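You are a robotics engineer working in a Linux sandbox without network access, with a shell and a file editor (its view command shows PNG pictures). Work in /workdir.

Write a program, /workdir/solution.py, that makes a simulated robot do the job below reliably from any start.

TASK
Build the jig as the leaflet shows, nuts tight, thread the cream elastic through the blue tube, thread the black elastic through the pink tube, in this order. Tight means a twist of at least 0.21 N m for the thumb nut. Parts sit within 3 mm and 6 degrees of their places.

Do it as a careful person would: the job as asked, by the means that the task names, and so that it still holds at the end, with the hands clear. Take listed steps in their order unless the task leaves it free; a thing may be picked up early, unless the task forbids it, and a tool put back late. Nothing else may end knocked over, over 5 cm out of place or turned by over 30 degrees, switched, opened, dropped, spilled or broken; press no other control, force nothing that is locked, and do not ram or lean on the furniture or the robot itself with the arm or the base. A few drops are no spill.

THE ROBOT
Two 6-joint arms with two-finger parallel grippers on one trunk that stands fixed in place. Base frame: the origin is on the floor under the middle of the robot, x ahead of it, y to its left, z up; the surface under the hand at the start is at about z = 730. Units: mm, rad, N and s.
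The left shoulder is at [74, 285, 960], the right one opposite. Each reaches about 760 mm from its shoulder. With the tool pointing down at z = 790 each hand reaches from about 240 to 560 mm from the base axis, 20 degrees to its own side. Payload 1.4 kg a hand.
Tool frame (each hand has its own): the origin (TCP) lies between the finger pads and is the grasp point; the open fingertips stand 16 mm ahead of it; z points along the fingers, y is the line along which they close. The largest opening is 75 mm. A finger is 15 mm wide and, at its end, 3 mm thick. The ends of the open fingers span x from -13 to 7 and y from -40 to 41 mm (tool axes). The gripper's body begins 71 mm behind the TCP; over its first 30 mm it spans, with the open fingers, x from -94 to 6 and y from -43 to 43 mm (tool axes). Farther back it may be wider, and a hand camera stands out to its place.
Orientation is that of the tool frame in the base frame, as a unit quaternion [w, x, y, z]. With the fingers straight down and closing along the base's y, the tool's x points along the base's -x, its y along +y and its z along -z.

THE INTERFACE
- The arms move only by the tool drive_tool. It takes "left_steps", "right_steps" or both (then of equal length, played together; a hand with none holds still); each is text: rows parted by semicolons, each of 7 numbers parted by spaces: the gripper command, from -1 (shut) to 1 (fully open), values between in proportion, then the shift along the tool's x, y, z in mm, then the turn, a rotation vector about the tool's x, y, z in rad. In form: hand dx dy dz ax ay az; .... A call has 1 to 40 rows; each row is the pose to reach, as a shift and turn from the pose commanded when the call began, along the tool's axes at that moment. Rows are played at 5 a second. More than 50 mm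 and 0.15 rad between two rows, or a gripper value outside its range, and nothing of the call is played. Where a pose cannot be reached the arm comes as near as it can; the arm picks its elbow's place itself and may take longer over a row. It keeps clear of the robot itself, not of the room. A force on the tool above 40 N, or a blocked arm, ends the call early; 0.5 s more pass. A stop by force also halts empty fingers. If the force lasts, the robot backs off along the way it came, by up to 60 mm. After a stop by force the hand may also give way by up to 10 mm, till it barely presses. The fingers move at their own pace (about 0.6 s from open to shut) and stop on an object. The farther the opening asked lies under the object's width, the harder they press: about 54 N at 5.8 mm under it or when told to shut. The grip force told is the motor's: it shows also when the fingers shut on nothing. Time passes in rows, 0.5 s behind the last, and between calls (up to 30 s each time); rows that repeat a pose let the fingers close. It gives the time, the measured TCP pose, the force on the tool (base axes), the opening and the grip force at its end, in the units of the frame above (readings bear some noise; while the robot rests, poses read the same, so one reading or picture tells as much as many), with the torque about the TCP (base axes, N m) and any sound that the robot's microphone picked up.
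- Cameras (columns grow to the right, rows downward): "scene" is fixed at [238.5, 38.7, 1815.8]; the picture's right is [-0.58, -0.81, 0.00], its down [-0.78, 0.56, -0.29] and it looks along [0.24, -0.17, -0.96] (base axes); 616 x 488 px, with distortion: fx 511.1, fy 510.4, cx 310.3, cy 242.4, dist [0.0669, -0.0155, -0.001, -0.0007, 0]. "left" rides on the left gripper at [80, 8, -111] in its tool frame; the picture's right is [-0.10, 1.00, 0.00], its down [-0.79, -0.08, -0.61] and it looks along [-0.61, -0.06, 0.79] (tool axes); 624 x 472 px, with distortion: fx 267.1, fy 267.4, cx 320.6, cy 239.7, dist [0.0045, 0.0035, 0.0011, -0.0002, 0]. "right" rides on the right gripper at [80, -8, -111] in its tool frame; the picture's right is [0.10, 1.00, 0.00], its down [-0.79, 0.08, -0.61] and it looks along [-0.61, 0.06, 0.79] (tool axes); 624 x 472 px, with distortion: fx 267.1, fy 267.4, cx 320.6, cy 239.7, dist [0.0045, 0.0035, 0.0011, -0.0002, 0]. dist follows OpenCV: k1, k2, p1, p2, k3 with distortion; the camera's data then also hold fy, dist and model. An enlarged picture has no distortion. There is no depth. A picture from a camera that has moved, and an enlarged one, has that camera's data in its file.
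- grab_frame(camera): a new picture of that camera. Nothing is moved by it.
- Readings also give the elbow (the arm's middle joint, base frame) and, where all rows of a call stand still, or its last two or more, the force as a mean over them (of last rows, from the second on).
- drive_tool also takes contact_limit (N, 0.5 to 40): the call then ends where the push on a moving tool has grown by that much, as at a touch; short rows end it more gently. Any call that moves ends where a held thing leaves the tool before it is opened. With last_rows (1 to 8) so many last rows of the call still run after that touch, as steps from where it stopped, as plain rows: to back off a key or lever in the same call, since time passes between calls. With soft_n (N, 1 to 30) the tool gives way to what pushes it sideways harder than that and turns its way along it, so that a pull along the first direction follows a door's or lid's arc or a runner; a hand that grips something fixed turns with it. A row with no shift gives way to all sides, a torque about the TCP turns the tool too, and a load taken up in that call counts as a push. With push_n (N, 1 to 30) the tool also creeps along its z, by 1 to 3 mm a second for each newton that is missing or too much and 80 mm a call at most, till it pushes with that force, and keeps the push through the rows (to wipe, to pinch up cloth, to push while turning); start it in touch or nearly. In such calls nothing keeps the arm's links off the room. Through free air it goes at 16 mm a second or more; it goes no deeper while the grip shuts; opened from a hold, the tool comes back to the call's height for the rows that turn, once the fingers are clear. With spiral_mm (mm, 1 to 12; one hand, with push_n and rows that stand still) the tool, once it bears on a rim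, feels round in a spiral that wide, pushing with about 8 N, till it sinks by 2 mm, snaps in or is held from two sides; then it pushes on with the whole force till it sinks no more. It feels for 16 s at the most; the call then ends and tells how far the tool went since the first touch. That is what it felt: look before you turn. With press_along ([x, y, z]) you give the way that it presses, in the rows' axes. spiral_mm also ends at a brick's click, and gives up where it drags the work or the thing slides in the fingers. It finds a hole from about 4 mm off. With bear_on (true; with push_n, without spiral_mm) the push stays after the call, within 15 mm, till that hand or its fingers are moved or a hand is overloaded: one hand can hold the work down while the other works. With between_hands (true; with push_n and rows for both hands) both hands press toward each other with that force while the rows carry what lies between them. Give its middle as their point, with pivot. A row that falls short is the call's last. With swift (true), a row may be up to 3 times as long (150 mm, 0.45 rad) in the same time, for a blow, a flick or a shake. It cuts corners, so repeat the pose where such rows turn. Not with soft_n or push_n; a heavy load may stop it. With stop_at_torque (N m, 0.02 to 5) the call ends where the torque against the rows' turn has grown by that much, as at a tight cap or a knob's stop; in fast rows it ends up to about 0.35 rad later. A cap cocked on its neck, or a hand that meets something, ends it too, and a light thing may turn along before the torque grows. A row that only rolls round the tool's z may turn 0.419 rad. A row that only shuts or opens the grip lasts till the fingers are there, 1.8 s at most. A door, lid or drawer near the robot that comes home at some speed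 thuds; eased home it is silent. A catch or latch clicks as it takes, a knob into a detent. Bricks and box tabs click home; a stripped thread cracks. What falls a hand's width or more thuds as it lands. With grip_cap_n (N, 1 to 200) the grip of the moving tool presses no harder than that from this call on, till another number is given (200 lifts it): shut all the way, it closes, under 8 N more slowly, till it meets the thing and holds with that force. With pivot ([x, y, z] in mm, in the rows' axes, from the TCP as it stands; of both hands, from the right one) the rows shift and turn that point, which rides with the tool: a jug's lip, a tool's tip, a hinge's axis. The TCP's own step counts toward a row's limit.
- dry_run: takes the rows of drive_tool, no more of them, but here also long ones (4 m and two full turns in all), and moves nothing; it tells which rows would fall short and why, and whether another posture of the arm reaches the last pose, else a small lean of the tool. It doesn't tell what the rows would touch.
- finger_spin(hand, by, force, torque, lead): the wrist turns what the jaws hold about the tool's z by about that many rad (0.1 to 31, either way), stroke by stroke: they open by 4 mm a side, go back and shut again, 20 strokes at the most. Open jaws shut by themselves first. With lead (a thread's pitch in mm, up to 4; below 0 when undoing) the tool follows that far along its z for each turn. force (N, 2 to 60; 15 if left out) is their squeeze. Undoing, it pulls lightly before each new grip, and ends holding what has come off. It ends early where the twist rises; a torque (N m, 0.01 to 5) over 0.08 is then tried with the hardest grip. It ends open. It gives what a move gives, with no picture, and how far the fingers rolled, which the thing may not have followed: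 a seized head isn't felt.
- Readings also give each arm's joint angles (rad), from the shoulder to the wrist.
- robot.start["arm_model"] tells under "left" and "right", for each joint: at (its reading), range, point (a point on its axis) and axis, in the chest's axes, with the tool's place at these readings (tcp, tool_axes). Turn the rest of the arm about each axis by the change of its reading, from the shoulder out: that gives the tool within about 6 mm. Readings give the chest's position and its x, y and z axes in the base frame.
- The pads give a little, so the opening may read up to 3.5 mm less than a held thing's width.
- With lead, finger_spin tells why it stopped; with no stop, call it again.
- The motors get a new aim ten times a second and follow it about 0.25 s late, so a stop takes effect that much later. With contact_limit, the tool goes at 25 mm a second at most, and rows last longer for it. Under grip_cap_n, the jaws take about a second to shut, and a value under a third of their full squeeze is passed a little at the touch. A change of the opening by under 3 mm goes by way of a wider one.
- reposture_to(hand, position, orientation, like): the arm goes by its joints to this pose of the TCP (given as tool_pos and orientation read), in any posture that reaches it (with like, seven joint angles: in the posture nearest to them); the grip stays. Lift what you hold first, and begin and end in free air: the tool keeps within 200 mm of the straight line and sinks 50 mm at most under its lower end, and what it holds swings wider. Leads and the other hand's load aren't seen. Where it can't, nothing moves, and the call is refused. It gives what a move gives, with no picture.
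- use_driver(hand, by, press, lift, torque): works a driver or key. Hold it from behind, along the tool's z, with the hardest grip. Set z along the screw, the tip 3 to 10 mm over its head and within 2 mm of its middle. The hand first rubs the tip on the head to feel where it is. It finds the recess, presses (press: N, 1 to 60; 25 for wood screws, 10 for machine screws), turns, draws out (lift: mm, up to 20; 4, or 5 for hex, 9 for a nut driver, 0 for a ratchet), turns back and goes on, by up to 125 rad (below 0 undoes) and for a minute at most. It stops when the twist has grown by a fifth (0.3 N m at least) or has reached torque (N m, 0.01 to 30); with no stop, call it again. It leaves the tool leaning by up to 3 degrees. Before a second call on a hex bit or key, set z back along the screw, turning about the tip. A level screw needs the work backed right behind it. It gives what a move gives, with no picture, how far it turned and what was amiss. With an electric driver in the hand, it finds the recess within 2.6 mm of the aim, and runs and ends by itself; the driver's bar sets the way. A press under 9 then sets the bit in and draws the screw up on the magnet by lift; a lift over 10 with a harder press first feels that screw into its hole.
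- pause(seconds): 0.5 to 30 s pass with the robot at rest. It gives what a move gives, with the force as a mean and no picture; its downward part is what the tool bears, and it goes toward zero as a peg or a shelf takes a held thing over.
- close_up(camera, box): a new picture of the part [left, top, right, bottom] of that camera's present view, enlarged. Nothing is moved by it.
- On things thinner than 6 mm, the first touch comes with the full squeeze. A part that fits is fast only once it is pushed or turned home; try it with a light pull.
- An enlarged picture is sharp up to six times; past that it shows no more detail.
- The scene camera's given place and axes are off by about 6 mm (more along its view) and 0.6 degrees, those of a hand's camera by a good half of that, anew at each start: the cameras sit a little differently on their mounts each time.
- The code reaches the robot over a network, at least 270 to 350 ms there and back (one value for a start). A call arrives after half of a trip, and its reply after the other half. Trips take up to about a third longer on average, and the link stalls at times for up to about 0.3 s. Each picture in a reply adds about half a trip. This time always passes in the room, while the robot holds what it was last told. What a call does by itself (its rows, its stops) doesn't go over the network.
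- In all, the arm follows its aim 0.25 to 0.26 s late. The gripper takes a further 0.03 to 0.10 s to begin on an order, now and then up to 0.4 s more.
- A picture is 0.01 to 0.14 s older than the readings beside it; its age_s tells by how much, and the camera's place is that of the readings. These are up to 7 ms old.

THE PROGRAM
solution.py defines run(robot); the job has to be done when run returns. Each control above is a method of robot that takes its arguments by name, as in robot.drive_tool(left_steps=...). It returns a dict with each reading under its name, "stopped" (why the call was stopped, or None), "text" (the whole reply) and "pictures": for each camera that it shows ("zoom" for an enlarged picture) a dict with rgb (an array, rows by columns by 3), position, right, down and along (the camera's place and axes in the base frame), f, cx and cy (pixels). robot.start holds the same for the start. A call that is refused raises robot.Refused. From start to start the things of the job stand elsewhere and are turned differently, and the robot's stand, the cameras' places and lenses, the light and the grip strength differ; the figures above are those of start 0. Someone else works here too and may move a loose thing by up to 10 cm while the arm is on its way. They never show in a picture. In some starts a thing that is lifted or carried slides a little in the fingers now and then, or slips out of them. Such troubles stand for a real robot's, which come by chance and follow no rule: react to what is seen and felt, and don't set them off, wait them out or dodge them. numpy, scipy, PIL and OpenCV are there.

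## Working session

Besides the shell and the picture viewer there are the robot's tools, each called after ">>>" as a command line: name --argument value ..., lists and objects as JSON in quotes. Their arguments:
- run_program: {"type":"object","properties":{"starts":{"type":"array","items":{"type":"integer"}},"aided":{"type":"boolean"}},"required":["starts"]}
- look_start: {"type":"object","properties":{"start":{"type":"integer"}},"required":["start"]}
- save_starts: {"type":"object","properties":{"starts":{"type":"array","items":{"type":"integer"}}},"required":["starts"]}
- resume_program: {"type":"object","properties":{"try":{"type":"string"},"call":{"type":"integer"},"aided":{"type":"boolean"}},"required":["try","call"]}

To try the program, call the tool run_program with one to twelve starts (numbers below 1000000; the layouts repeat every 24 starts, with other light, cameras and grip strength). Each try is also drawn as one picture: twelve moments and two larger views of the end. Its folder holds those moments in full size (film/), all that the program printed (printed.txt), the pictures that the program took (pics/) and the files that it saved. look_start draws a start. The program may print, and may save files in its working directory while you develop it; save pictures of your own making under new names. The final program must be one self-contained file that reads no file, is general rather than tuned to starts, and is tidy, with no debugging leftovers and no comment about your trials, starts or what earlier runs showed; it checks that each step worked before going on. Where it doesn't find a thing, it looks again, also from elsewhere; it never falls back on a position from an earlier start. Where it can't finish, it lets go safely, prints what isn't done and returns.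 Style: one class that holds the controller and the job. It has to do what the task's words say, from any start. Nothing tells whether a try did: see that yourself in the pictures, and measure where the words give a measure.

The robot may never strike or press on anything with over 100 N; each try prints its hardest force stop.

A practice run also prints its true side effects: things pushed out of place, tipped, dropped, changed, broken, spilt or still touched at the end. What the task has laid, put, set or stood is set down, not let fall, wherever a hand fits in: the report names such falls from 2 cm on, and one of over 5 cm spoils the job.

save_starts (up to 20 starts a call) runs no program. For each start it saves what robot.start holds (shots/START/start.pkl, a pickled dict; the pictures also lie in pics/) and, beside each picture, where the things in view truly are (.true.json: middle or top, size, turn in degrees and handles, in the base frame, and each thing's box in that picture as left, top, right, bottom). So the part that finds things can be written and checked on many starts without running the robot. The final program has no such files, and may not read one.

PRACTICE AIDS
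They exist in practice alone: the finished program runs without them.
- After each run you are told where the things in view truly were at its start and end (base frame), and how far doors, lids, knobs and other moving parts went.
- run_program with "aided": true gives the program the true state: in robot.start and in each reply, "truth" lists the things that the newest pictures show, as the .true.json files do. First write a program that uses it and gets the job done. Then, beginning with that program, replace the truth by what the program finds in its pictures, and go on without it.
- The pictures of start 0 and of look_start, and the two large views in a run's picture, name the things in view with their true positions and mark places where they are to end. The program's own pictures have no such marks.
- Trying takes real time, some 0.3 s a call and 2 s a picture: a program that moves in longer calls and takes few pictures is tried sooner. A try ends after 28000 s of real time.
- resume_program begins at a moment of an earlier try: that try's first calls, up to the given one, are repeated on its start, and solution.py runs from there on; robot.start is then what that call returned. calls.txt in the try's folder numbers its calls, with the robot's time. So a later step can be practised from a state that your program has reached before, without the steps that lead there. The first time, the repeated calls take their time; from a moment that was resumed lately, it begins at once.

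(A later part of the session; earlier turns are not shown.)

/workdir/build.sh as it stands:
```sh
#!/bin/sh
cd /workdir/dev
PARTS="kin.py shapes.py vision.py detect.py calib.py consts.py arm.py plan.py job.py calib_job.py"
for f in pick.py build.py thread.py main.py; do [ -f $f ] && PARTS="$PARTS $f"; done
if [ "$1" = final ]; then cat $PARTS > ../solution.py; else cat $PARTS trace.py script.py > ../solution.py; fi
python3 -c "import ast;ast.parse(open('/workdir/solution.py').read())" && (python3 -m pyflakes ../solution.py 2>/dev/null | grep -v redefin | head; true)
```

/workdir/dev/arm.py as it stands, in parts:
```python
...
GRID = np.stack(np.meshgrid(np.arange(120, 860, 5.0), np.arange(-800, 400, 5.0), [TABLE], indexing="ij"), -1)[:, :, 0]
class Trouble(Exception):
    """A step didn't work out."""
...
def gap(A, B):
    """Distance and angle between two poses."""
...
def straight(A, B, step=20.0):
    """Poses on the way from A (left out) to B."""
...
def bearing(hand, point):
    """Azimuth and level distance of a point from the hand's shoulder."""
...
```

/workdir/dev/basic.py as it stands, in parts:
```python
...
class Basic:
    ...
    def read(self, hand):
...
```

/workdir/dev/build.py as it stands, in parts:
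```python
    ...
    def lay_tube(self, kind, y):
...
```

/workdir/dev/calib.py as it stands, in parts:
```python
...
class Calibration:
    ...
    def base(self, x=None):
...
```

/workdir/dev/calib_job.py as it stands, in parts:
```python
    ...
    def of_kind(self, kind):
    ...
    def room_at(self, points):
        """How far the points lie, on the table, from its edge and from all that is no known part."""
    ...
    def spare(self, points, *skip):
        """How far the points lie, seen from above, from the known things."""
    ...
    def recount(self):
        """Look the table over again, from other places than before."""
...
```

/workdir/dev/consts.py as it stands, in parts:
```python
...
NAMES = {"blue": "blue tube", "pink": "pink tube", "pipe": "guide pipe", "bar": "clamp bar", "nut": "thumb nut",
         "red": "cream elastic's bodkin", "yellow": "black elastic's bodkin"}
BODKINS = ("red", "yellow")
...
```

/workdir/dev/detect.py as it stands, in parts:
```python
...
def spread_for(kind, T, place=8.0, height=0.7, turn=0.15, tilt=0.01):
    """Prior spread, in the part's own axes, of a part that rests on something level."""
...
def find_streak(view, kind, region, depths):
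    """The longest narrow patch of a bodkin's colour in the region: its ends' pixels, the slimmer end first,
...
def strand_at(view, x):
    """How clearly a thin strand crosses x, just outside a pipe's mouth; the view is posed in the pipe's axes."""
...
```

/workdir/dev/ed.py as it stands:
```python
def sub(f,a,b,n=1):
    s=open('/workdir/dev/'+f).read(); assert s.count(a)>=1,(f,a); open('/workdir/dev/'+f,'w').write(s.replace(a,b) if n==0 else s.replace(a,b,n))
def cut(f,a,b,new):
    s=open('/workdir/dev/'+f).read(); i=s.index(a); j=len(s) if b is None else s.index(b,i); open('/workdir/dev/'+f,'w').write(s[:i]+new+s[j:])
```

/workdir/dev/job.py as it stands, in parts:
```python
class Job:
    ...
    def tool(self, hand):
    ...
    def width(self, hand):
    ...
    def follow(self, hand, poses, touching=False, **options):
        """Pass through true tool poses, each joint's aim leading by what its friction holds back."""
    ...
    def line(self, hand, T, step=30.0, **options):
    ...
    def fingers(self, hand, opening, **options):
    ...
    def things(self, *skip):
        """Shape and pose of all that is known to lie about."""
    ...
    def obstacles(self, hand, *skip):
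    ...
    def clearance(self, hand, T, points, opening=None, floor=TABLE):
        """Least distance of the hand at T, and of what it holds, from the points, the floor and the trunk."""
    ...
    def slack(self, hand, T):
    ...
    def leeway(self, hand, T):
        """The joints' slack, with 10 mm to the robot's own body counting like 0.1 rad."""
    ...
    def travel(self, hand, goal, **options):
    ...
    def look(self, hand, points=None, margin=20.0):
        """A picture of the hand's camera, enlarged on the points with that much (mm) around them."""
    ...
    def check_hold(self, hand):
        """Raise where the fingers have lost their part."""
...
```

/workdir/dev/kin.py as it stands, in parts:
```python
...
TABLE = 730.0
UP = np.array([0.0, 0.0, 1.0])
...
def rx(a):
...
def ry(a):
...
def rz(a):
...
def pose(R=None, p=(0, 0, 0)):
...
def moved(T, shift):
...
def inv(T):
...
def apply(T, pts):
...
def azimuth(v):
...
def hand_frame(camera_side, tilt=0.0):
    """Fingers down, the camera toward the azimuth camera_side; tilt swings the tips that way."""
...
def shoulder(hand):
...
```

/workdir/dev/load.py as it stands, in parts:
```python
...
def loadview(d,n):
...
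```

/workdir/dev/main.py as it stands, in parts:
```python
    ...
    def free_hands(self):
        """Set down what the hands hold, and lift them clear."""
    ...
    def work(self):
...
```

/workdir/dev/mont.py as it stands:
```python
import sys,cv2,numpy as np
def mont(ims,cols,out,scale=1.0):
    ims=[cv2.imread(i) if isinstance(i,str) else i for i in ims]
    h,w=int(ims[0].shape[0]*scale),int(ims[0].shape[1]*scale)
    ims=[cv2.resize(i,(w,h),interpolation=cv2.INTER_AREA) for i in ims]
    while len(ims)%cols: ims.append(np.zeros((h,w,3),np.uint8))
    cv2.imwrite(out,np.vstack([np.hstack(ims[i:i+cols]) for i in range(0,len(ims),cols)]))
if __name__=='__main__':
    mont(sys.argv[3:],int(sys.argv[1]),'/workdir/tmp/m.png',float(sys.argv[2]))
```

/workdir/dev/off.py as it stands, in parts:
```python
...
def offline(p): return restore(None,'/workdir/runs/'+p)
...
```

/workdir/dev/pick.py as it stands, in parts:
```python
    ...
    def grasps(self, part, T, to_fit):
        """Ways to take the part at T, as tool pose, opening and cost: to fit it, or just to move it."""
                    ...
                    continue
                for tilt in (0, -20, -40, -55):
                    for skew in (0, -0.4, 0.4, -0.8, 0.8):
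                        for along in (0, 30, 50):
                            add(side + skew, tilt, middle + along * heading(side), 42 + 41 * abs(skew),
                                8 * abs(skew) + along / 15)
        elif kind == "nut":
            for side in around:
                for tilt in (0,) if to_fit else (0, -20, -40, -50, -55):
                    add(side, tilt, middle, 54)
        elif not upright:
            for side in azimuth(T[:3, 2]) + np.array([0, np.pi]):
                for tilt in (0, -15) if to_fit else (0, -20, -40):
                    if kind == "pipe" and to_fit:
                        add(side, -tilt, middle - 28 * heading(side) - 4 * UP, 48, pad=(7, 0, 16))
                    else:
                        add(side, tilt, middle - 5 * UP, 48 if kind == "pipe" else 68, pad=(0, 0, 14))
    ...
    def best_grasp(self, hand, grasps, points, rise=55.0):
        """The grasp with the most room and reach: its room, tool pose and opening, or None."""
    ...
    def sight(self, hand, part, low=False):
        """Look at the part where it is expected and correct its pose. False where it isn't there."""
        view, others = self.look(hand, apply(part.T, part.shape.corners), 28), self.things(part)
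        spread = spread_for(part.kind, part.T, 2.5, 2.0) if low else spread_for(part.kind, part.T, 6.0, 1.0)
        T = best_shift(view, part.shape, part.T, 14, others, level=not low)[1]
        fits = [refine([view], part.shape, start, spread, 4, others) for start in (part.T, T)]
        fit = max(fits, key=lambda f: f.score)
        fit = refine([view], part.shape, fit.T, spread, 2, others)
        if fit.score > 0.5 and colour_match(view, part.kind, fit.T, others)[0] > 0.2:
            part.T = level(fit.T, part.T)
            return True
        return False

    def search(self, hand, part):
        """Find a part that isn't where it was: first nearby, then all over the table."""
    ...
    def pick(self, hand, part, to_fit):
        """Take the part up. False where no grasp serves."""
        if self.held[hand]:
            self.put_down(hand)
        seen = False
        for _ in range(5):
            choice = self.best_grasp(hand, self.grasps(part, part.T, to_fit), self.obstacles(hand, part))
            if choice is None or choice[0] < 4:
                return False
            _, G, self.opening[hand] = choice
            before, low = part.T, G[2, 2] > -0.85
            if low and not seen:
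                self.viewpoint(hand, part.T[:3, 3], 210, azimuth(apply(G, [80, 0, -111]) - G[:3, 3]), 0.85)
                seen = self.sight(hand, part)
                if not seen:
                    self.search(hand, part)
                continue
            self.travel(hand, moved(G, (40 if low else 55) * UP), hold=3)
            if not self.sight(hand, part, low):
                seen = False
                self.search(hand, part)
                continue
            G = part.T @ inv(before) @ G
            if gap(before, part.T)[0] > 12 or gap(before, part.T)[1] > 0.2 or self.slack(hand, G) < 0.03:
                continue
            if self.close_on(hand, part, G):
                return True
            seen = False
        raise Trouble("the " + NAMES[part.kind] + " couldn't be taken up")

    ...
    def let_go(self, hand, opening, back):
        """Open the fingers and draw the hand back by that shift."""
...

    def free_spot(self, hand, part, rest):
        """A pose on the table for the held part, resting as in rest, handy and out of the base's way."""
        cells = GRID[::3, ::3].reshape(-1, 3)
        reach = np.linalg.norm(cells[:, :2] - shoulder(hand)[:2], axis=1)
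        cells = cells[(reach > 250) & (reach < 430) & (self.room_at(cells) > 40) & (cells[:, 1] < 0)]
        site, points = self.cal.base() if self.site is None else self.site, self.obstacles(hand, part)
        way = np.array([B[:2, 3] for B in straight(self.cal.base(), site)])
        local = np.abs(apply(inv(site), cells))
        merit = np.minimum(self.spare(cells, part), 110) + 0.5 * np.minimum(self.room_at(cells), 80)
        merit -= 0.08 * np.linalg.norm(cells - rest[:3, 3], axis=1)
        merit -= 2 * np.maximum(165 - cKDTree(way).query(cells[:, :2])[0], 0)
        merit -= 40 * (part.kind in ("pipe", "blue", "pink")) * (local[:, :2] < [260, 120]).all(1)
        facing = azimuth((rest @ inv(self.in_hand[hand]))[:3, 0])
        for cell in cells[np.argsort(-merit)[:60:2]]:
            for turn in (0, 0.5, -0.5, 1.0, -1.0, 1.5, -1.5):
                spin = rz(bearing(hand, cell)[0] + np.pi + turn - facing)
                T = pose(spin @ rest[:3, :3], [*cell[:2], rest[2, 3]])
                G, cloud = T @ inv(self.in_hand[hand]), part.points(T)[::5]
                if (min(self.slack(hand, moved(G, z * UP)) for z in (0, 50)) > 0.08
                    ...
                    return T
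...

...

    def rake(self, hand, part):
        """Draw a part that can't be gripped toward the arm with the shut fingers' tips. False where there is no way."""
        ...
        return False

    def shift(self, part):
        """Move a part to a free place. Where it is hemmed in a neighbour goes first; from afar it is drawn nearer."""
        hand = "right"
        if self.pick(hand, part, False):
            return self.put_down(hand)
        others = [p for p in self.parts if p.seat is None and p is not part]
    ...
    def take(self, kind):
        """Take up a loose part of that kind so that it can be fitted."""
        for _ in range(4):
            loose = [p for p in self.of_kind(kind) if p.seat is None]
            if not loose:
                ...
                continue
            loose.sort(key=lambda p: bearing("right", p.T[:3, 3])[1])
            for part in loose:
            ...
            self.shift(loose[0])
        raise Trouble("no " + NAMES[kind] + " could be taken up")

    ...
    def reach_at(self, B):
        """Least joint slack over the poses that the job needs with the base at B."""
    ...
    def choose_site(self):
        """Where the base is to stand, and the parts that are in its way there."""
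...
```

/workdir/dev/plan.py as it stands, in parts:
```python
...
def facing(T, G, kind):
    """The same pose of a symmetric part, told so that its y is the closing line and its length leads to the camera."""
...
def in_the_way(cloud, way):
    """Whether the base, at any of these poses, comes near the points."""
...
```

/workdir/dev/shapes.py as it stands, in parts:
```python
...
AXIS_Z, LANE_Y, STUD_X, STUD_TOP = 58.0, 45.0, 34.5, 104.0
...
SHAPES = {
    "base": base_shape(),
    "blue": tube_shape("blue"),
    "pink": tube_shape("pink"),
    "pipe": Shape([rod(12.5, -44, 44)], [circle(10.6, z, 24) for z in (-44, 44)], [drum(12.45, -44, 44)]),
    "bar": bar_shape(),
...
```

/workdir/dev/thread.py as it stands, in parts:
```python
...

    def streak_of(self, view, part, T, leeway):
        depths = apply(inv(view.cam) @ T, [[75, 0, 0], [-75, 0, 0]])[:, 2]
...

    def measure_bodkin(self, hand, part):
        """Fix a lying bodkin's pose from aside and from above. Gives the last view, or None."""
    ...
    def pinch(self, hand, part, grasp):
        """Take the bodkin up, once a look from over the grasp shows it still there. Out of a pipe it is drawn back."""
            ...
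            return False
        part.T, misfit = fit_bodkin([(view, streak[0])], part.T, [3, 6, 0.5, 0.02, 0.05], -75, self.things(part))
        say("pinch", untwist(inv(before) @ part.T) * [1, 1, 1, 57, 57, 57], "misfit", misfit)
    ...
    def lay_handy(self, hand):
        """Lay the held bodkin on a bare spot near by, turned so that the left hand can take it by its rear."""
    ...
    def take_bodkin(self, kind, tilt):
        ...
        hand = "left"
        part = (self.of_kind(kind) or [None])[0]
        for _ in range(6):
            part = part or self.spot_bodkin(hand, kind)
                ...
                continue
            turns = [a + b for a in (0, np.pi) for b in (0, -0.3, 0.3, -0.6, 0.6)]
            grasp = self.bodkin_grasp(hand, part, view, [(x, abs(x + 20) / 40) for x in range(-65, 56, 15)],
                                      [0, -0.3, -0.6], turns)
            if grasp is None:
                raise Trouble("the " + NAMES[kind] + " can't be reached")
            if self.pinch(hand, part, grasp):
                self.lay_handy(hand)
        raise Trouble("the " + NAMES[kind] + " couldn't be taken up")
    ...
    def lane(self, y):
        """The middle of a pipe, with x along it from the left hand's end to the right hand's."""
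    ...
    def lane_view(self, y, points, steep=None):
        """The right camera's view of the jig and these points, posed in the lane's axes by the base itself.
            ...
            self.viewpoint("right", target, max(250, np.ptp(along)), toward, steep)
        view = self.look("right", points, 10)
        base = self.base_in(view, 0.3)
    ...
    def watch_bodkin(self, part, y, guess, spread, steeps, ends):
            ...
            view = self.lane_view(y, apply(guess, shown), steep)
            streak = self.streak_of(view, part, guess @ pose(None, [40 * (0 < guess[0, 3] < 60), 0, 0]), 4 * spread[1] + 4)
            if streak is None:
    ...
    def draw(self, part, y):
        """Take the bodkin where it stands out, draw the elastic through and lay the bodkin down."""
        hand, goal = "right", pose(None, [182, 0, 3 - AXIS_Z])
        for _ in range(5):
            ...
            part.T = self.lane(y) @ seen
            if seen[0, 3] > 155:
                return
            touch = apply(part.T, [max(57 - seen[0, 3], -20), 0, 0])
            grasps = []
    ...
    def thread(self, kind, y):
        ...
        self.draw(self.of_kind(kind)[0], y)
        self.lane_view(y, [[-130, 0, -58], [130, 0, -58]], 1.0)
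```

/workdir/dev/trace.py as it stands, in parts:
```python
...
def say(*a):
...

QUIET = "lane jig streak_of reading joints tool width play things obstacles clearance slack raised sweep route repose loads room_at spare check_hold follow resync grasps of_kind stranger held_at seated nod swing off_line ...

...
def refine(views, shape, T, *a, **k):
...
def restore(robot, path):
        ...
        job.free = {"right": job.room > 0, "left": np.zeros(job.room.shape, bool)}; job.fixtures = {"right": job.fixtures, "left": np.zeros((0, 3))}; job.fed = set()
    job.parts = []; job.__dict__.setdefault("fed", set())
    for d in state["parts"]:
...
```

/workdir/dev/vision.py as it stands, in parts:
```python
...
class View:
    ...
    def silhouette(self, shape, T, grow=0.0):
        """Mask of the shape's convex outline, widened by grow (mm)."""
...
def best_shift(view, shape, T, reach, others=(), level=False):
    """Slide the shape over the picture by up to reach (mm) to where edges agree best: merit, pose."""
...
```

```bash
cd /workdir/dev; python3 - <<'E'
from ed import *
# ---- threading
cut('thread.py','    def streak_of(','    def measure_bodkin','''    def streak_of(self, view, part, T, leeway, frame=np.eye(4)):
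        """The bodkin's streak near T, in a view that is posed in that frame."""
        for nut in self.of_kind("nut") if part.kind == "yellow" else ():
            view.own |= view.silhouette(nut.shape, inv(frame) @ nut.T, 4)
        depths = apply(inv(view.cam) @ T, [[75, 0, 0], [-75, 0, 0]])[:, 2]
        return find_streak(view, part.kind, view.silhouette(part.shape, T, leeway), np.maximum(depths, 80))

''')
sub('thread.py','''            streak = self.streak_of(view, part, guess @ pose(None, [40 * (0 < guess[0, 3] < 60), 0, 0]), 4 * spread[1] + 4)''',
'''            ahead = guess @ pose(None, [40 * (0 < guess[0, 3] < 60), 0, 0])
            streak = self.streak_of(view, part, ahead, 4 * spread[1] + 4, self.lane(y))''')
sub('thread.py','[3, 6, 0.5, 0.02, 0.05], -75, self.things(part))','[3, 6, 0.5, 0.002, 0.05], -75, self.things(part), 1.5)')
sub('thread.py','view = self.look("right", points, 10)','view = self.look("right", points, 22)')
sub('thread.py','''        part = (self.of_kind(kind) or [None])[0]
        for _ in range(6):''','''        if self.held[hand]:
            self.put_down(hand)
        part = (self.of_kind(kind) or [None])[0]
        for _ in range(8):''')
sub('thread.py','''for b in (0, -0.3, 0.3, -0.6, 0.6)]''','''for b in (0, -0.3, 0.3, -0.6, 0.6, -0.9, 0.9)]''')
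sub('thread.py','''[0, -0.3, -0.6], turns)
            if grasp is None:
                raise Trouble("the " + NAMES[kind] + " can't be reached")
            if self.pinch(hand, part, grasp):
                self.lay_handy(hand)''','''[0, -0.3, -0.6, -0.85], turns)
            if grasp is None:
                if not self.rake(hand, part):
                    raise Trouble("the " + NAMES[kind] + " can't be reached")
                part = None
            elif self.pinch(hand, part, grasp):
                self.lay_handy(hand)''')
sub('thread.py','pose(None, [182, 0, 3 - AXIS_Z])','pose(None, [175, 0, 3 - AXIS_Z])')
sub('thread.py','if seen[0, 3] > 155:','if seen[0, 3] > 150:')
cut('thread.py','''            touch = apply(part.T, [max(57''','''            _, G, self.opening[hand] = choice
            grip = inv(self.lane(y))''','''            along, grasps = self.lane(y) if seen[0, 3] < 80 else part.T, []
            for farther in (0, 3, 6, 9):
                place = max(57 - seen[0, 3], -20) + farther
                for tilt in (0.1, 0, -0.1, -0.2) if place < 60 or not farther else ():
                    R = hand_frame(azimuth(-along[:3, 0]), tilt - np.arcsin(along[2, 0]))
                    G = pose(R, apply(part.T, [place, 0, 0]) - R @ [0, 0, 9])
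                    G = moved(G, max(TABLE + 15 - G[2, 3], 0) * UP)
                    if self.slack(hand, self.lane(y) @ moved(goal, 8 * UP) @ inv(part.T) @ G) > 0.04:
                        grasps.append((G, 23, 10 * abs(tilt) + 0.5 * farther))
            choice = self.best_grasp(hand, grasps, self.obstacles(hand, part), 60)
            if choice is None or choice[0] < 1:
                raise Trouble("the " + NAMES[part.kind] + " can't be reached")
''')
sub('thread.py','''        self.lane_view(y, [[-130, 0, -58], [130, 0, -58]], 1.0)
''','''        ends = {-60, 60}
        for steep in (1.3, 1.0, 0.7):
            view = self.lane_view(y, [[-130, 0, -58], [130, 0, -58]], steep)
            say("strands", *[strand_at(view, x) for x in (-60, 60)])
            ends = {x for x in ends if strand_at(view, x) < 0.2}
            if not ends:
                return
        raise Trouble("the elastic isn't seen at both ends of its pipe")
''')
sub('main.py','''                if self.held[hand]:
                    self.line(''','''                if self.held[hand] and self.held[hand].kind in self.fed:
                    self.let_go(hand, 26, 50 * UP)
                elif self.held[hand]:
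                    self.line(''')
# ---- turning parts over
cut('pick.py','    def free_spot(','    def rake(','''    def free_spot(self, hand, part, rest, also=()):
        """A pose on the table for the held part, resting as in rest, handy and out of the base's way.
        also holds further tool poses, in the part's axes, that have to be feasible there."""
        cells = GRID[::3, ::3].reshape(-1, 3)
        reach = np.linalg.norm(cells[:, :2] - shoulder(hand)[:2], axis=1)
        cells = cells[(reach > 250) & (reach < 460) & (self.room_at(cells) > 40) & (cells[:, 1] < 0)]
        site, points = self.cal.base() if self.site is None else self.site, self.obstacles(hand, part)
        way = np.array([B[:2, 3] for B in straight(self.cal.base(), site)])
        local = np.abs(apply(inv(site), cells))
        merit = np.minimum(self.spare(cells, part), 110) + 0.5 * np.minimum(self.room_at(cells), 80)
        merit -= 0.08 * np.linalg.norm(cells - rest[:3, 3], axis=1)
        merit -= 3 * np.maximum(np.linalg.norm(cells[:, :2] - shoulder(hand)[:2], axis=1) - 425, 0)
        merit -= 2 * np.maximum(165 - cKDTree(way).query(cells[:, :2])[0], 0)
        merit -= 40 * (part.kind in ("pipe", "blue", "pink")) * (local[:, :2] < [260, 120]).all(1)
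        camera = azimuth((rest @ inv(self.in_hand[hand]))[:3, 0])
        for cell in cells[np.argsort(-merit)[:200:2]]:
            for turn in (0, 0.5, -0.5, 1.0, -1.0, 1.5, -1.5):
                T = pose(rz(bearing(hand, cell)[0] + np.pi + turn - camera) @ rest[:3, :3], [*cell[:2], rest[2, 3]])
                poses, cloud = [T @ G for G in (inv(self.in_hand[hand]), *also)], part.points(T)[::5]
                if (min(self.leeway(hand, moved(G, z * UP)) for G in poses for z in (0, 50)) > 0.08
                        and self.spare(cloud, part).min() > 25 and self.room_at(cloud).min() > 15
                        and not in_the_way(cloud, straight(self.cal.base(), site))
                        and min(self.clearance(hand, G, points, 75, TABLE - 40) for G in poses) > 10):
                    return T
        raise Trouble("no free place for the " + NAMES[part.kind])

    def touch_down(self, hand, rest):
        G = rest @ inv(self.in_hand[hand])
        self.travel(hand, moved(G, 30 * UP))
        self.check_hold(hand)
        self.follow(hand, [moved(G, z * UP) for z in (16, 6, 1, -2.5)], touching=True, hold=3)

    def put_down(self, hand):
        """Set the held part down on a free place, the way up that it was taken."""
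        part = self.held[hand]
        if part.kind in BODKINS:
            return self.lay_handy(hand)
        rest = self.free_spot(hand, part, part.T)
        self.touch_down(hand, rest)
        self.let_go(hand, min(self.width(hand) + 24, 75), 60 * UP)
        part.T = pose(rest[:3, :3], [*part.T[:2, 3], rest[2, 3]])

    def tip_over(self, hand):
        """Set the held bar down leaning so far that it settles on its next face."""
        part = self.held[hand]
        rest = self.free_spot(hand, part, pose(part.T[:3, :3] @ rx(0.9), [*part.T[:2, 3], TABLE + 12]))
        self.touch_down(hand, rest)
        self.let_go(hand, self.width(hand) + 6, -25 * self.tool(hand)[:3, 2] + 8 * UP)
        self.line(hand, moved(self.tool(hand), 40 * UP))

    def flip(self, hand):
        """Turn the held nut over: stand it on its rim, tilt the open fingers back, and take it the other half."""
        part = self.held[hand]
        G = part.T @ inv(self.in_hand[hand])

        def tilted(degrees, middle, offset=(0, 0, 10)):
            R = hand_frame(azimuth(G[:3, 0]), np.radians(degrees))
            return pose(R, middle - R @ offset)

        middle = np.r_[part.T[:2, 3], TABLE + 15.5]
        on_rim = tilted(32, middle, self.in_hand[hand][:3, 3]) @ self.in_hand[hand]
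        back = [inv(on_rim) @ tilted(degrees, middle) for degrees in range(32, -51, -8)]
        rest = self.free_spot(hand, part, on_rim, back[::5])
        self.touch_down(hand, moved(rest, 2 * UP))
        self.fingers(hand, 38)
        self.follow(hand, [rest @ T for T in back], hold=3)
        self.fingers(hand, 0)
        self.check_hold(hand)
        self.follow(hand, [moved(rest @ T, 14 * UP) for T in back[::-1]] + [moved(rest @ back[0], z * UP) for z in (6, 0, -4)],
                    touching=True, hold=3)
        self.let_go(hand, 50, 60 * UP)

''')
sub('pick.py','''        for _ in range(4):
            loose = [p for p in self.of_kind(kind)''','''        hand = "right"
        for _ in range(7):
            loose = [p for p in self.of_kind(kind)''')
cut('pick.py','''            loose.sort(key=lambda p: bearing("right"''','''        raise Trouble("no " + NAMES[kind] + " could be taken up")''','''            loose.sort(key=lambda p: bearing(hand, p.T[:3, 3])[1])
            part = next((p for p in loose if self.pick(hand, p, True)), None)
            if part is None:
                self.shift(loose[0])
                continue
            if kind == "nut" and part.T[2, 2] < 0:
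                self.flip(hand)
            elif kind == "bar" and not part.upright:
                self.tip_over(hand)
            else:
                return part
            self.search(hand, part)
''')
sub('pick.py','''for tilt in (0,) if to_fit else (0, -20, -40, -50, -55):''','''for tilt in (0, -20, -40, -50, -55) if not to_fit else (0,) if T[2, 2] > 0 else (-50,):''')
sub('pick.py','''        fit = max(fits, key=lambda f: f.score)
        fit = refine([view], part.shape, fit.T, spread, 2, others)
        if fit.score > 0.5''','''        fit = refine([view], part.shape, max(fits, key=lambda f: f.score).T, spread, 2, others)
        if part.kind == "nut":
            over = best_shift(view, part.shape, fit.T @ pose(rx(np.pi)), 8, others, level=True)[1]
            over = refine([view], part.shape, over, spread, 2, others)
            say("nut", fit.score, "turned over", over.score)
            if over.score > fit.score + 0.1:
                fit, part.T = over, part.T @ pose(rx(np.pi))
        if fit.score > 0.5''')
sub('trace.py','job.parts = []; job.__dict__.setdefault("fed", set())','job.parts = []; job.__dict__.setdefault("fed", set()); job.__dict__.setdefault("front_known", True)')
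sub('trace.py','QUIET = "lane','QUIET = "leeway bar_seat lane')
E
cd ..; ./build.sh; grep -l "" runs/017*/log.txt; grep -n "sight right nut\|search right" runs/017*/log.txt | head; ls runs/017*/views | head -30 | tr '\n' ' '
```

```text
runs/017_start9/log.txt
5: 511.1 #1     sight right nut@464,-364 False
26: 525.0 #8     sight right nut@467,-333 False
29: 525.0 #9     search right nut@467,-333
34: 532.0 #12     sight right nut@470,-314 False
62: 555.9 #23     sight right nut@405,-319 False
90: 577.2 #33     sight right nut@405,-319 False
118: 601.1 #44     sight right nut@406,-322 False
146: 625.8 #55     sight right nut@406,-320 False
0.pkl 1.pkl 2.pkl 3.pkl 4.pkl 5.pkl 6.pkl 7.pkl 
```

```bash
cd /workdir; cat > tmp/a7.py <<'E'
exec(open('/workdir/dev/load.py').read())
ims=[]
def test(d,n):
    v=loadview(d,n); f=[x for x in v.fits if x[0]=='nut']
    if not f: return
    T=v.cam@f[-1][1]; T=pose(None,np.r_[T[:2,3],738]); out=[]
    for R in (np.eye(3),rx(np.pi)):
        sp=spread_for('nut',T,6.0,1.0)
        A=best_shift(v,SHAPES['nut'],T@pose(R),14,(),level=True)[1]
        A=refine([v],SHAPES['nut'],A,sp,4).T
        out.append(refine([v],SHAPES['nut'],A,sp,2).score)
    print(d[-12:],n,'%.2f %.2f'%tuple(out),end=' | ')
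for n in range(8):
    try: test('runs/017_start9',n)
    except Exception as e: print(n,e)
print()
import re
for d in sorted(glob.glob('runs/030_*')):
    L=open(d+'/log.txt').read().split('\n')
    for i,l in enumerate(L):
        if 'sight right nut' in l and 'look right' in L[i+1]:
            n=int(re.search(r' v(\d+)',L[i+1])[1])
            if os.path.exists(d+'/views/%d.pkl'%n): test(d,n)
E
python3 tmp/a7.py
```

```text
s/017_start9 0 0.70 0.35 | s/017_start9 1 0.77 0.76 | s/017_start9 2 1.00 0.58 | s/017_start9 3 0.80 0.80 | s/017_start9 4 0.75 0.75 | s/017_start9 5 0.72 0.71 | s/017_start9 6 0.67 0.72 | s/017_start9 7 0.71 0.74 | 
s/030_start1 55 0.77 0.26 | s/030_start1 56 0.79 0.31 | s/030_start1 57 0.65 0.34 | s/030_start1 76 0.72 0.35 | s/030_start1 77 0.71 0.34 | s/030_start1 78 0.73 0.21 | /030_start11 63 0.62 0.31 | /030_start11 80 0.75 0.39 | s/030_start2 55 0.66 0.30 | s/030_start2 75 0.65 0.41 | s/030_start2 76 0.72 0.38 | s/030_start3 12 0.65 0.38 | s/030_start3 66 0.63 0.32 | s/030_start3 85 0.81 0.29 | s/030_start3 86 0.74 0.51 | s/030_start3 87 0.76 0.16 | s/030_start4 11 0.67 0.26 | s/030_start4 12 0.65 0.35 | s/030_start4 58 0.61 0.37 | s/030_start4 79 0.81 0.30 | s/030_start4 80 0.84 0.35 | s/030_start4 81 0.63 0.21 | s/030_start5 49 0.67 0.32 | s/030_start5 69 0.73 0.35 | s/030_start7 40 0.72 0.35 | s/030_start7 41 0.75 0.31 | s/030_start7 42 0.74 0.31 | s/030_start7 43 0.72 0.33 | s/030_start7 52 0.62 0.34 | s/030_start7 53 0.68 0.28 | s/030_start7 62 0.62 0.25 | s/030_start7 63 0.70 0.31 | s/030_start7 72 0.78 0.28 | s/030_start7 73 0.61 0.38 | s/030_start7 82 0.77 0.27 | s/030_start7 83 0.71 0.28 | s/030_start7 91 0.76 0.23 | s/030_start7 92 0.78 0.24 | s/030_start7 93 0.81 0.19 | s/030_start8 29 0.85 0.34 | s/030_start8 30 0.87 0.38 | s/030_start8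 31 0.76 0.29 | s/030_start8 32 0.92 0.34 | s/030_start9 12 0.77 0.28 | 
```

```bash
cd /workdir/dev; python3 - <<'E'
from ed import *
cut('pick.py','''        if part.kind == "nut":
            over =''','''        if fit.score > 0.5 and colour_match''','''        if part.kind == "nut" and not low:
            over = best_shift(view, part.shape, fit.T @ pose(rx(np.pi)), 14, others, level=True)[1]
            for reach in (4, 2):
                other = refine([view], part.shape, over, spread, reach, others)
                over = other.T
            say("nut", fit.score, "turned over", other.score)
            # A nut that lies hub up shows nearly all the edges of one that lies hub down, but not the reverse.
            if other.score + 0.13 * np.sign(part.T[2, 2]) > fit.score:
                fit, part.T = other, part.T @ pose(rx(np.pi))
''')
sub('pick.py','''            if gap(before, part.T)[0] > 12 or''','''            if gap(before, part.T)[0] > 12 or''')
E
cat > script.py <<'E'

RESUME = None


def lay_flat(job, kind):
    part = job.take(kind); hand = "right"
    R = facing(part.T, job.tool(hand), kind)
    rest = pose(hand_frame(0, np.pi / 2) if job.in_hand[hand][0, 2] > 0 else hand_frame(0, -np.pi / 2), [*part.T[:2, 3], TABLE + (13 if kind == "pipe" else 23)])
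    if kind == "pipe": rest = pose(rest[:3, :3] @ ry(-0.12), rest[:3, 3] + 6 * UP)
    rest = job.free_spot(hand, part, rest)
    job.touch_down(hand, rest)
    job.let_go(hand, job.width(hand) + 14, 60 * UP)


def spoil(job, what):
    for w in what:
        try:
            if w == "nut":
                part = min(job.of_kind("nut"), key=lambda p: abs(bearing("right", p.T[:3, 3])[1] - 430))
                old = job.grasps
                job.grasps = lambda p, T, f: old(p, T @ pose(rx(np.pi)), f)
                ok = job.pick("right", part, True)
                del job.grasps
                if ok: job.flip("right")
            elif w == "bar":
                job.take("bar"); job.tip_over("right")
            else:
                lay_flat(job, w)
        except Trouble:
            job.free_hands()
    job.recount()
    say("SPOILED", *[(p.kind, p.T) for p in job.parts[:4]]); say(*[(p.kind, p.T) for p in job.parts[4:]])


def script(job, resumed):
    start = int(os.getcwd().split("start")[-1].split("_")[0])
    what = {26: ("nut", "bar"), 28: ("blue", "pipe"), 33: ("pink", "pipe", "nut", "bar")}.get(start)
    if what:
        first = job.lay_tube
        def lay(kind, y):
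            del job.lay_tube
            spoil(job, what)
            job.lay_tube(kind, y)
        job.lay_tube = lambda kind, y: lay(kind, y) if "lay_tube" in job.__dict__ else job.lay_tube(kind, y)
    job.work()
E
cd ..; ./build.sh; cat > tmp/a8.py <<'E'
exec(open('/workdir/dev/off.py').read())
for s in range(12):
    S=sorted(glob.glob('runs/030_start%d/state_*.pkl'%s),key=lambda s:int(s.split('_')[-1][:-4]))
    job=offline(S[0][5:]); out=[]
    for flip in (0,np.pi):
        job.cal.x[32]+=flip; t=time.time(); now=job.cal.base()
        try:
            B,bl=job.choose_site(); out.append('%.2f -> %s %.0f r%.2f %s %.0fs'%(job.reach_at(now),B[:2,3],np.degrees(azimuth(B[:3,0])),job.reach_at(B),[p.kind for p in bl],time.time()-t))
        except Trouble as e: out.append(str(e))
    print(s,now[:2,3].round(),round(np.degrees(job.cal.x[32]-np.pi)),' || '.join(out))
E
python3 tmp/a8.py
```

```text
0 [ 523. -175.] 30 -0.97 -> [ 445. -110.] 96 r0.22 [] 4s || -1.00 -> [ 460. -110.] 96 r0.18 [] 11s
1 [ 518. -149.] 83 -1.00 -> [ 430. -110.] 96 r0.31 [] 2s || -1.00 -> [ 400. -215.] -84 r0.19 [] 13s
2 [ 565. -137.] 12 -1.06 -> [ 445. -155.] 96 r0.20 ['bar'] 13s || -1.00 -> [ 445. -170.] 96 r0.18 ['bar'] 15s
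3 [ 528. -150.] -91 -1.00 -> [ 385. -215.] -84 r0.24 ['blue', 'nut'] 13s || -1.00 -> [ 430. -140.] 96 r0.29 ['blue'] 2s
4 [ 556. -179.] 255 -1.00 -> [ 430. -125.] 96 r0.25 ['nut'] 23s || -1.00 -> [ 430. -125.] 96 r0.25 ['nut'] 9s
5 [ 423. -222.] -75 0.13 -> [ 385. -170.] -76 r0.20 [] 7s || 0.13 -> [ 370. -155.] 104 r0.34 [] 3s
6 [ 515. -216.] -84 -1.00 -> [ 400. -215.] -84 r0.19 ['pipe'] 5s || -1.00 -> [ 415. -170.] 96 r0.30 ['pipe'] 2s
7 [ 504. -165.] 8 -1.01 -> [ 415. -170.] 88 r0.30 ['blue'] 7s || -1.00 -> [ 415. -170.] 96 r0.30 ['blue'] 14s
8 [ 595. -134.] 256 -1.00 -> [ 385. -140.] -68 r0.18 ['blue'] 13s || -1.00 -> [ 430. -125.] 96 r0.30 ['blue'] 3s
9 [ 543. -177.] 92 -1.00 -> [ 430. -125.] 96 r0.31 ['pink', 'nut'] 5s || -1.00 -> [ 400. -215.] -84 r0.19 ['pink', 'pipe', 'nut'] 16s
10 [ 544. -114.] 78 -0.01 -> [ 430. -125.] 96 r0.30 [] 2s || -1.00 -> [ 385. -140.] -68 r0.18 [] 10s
11 [ 504. -159.] 11 -1.07 -> [ 415. -170.] 88 r0.29 [] 5s || -1.00 -> [ 430. -125.] 96 r0.32 [] 11s
```

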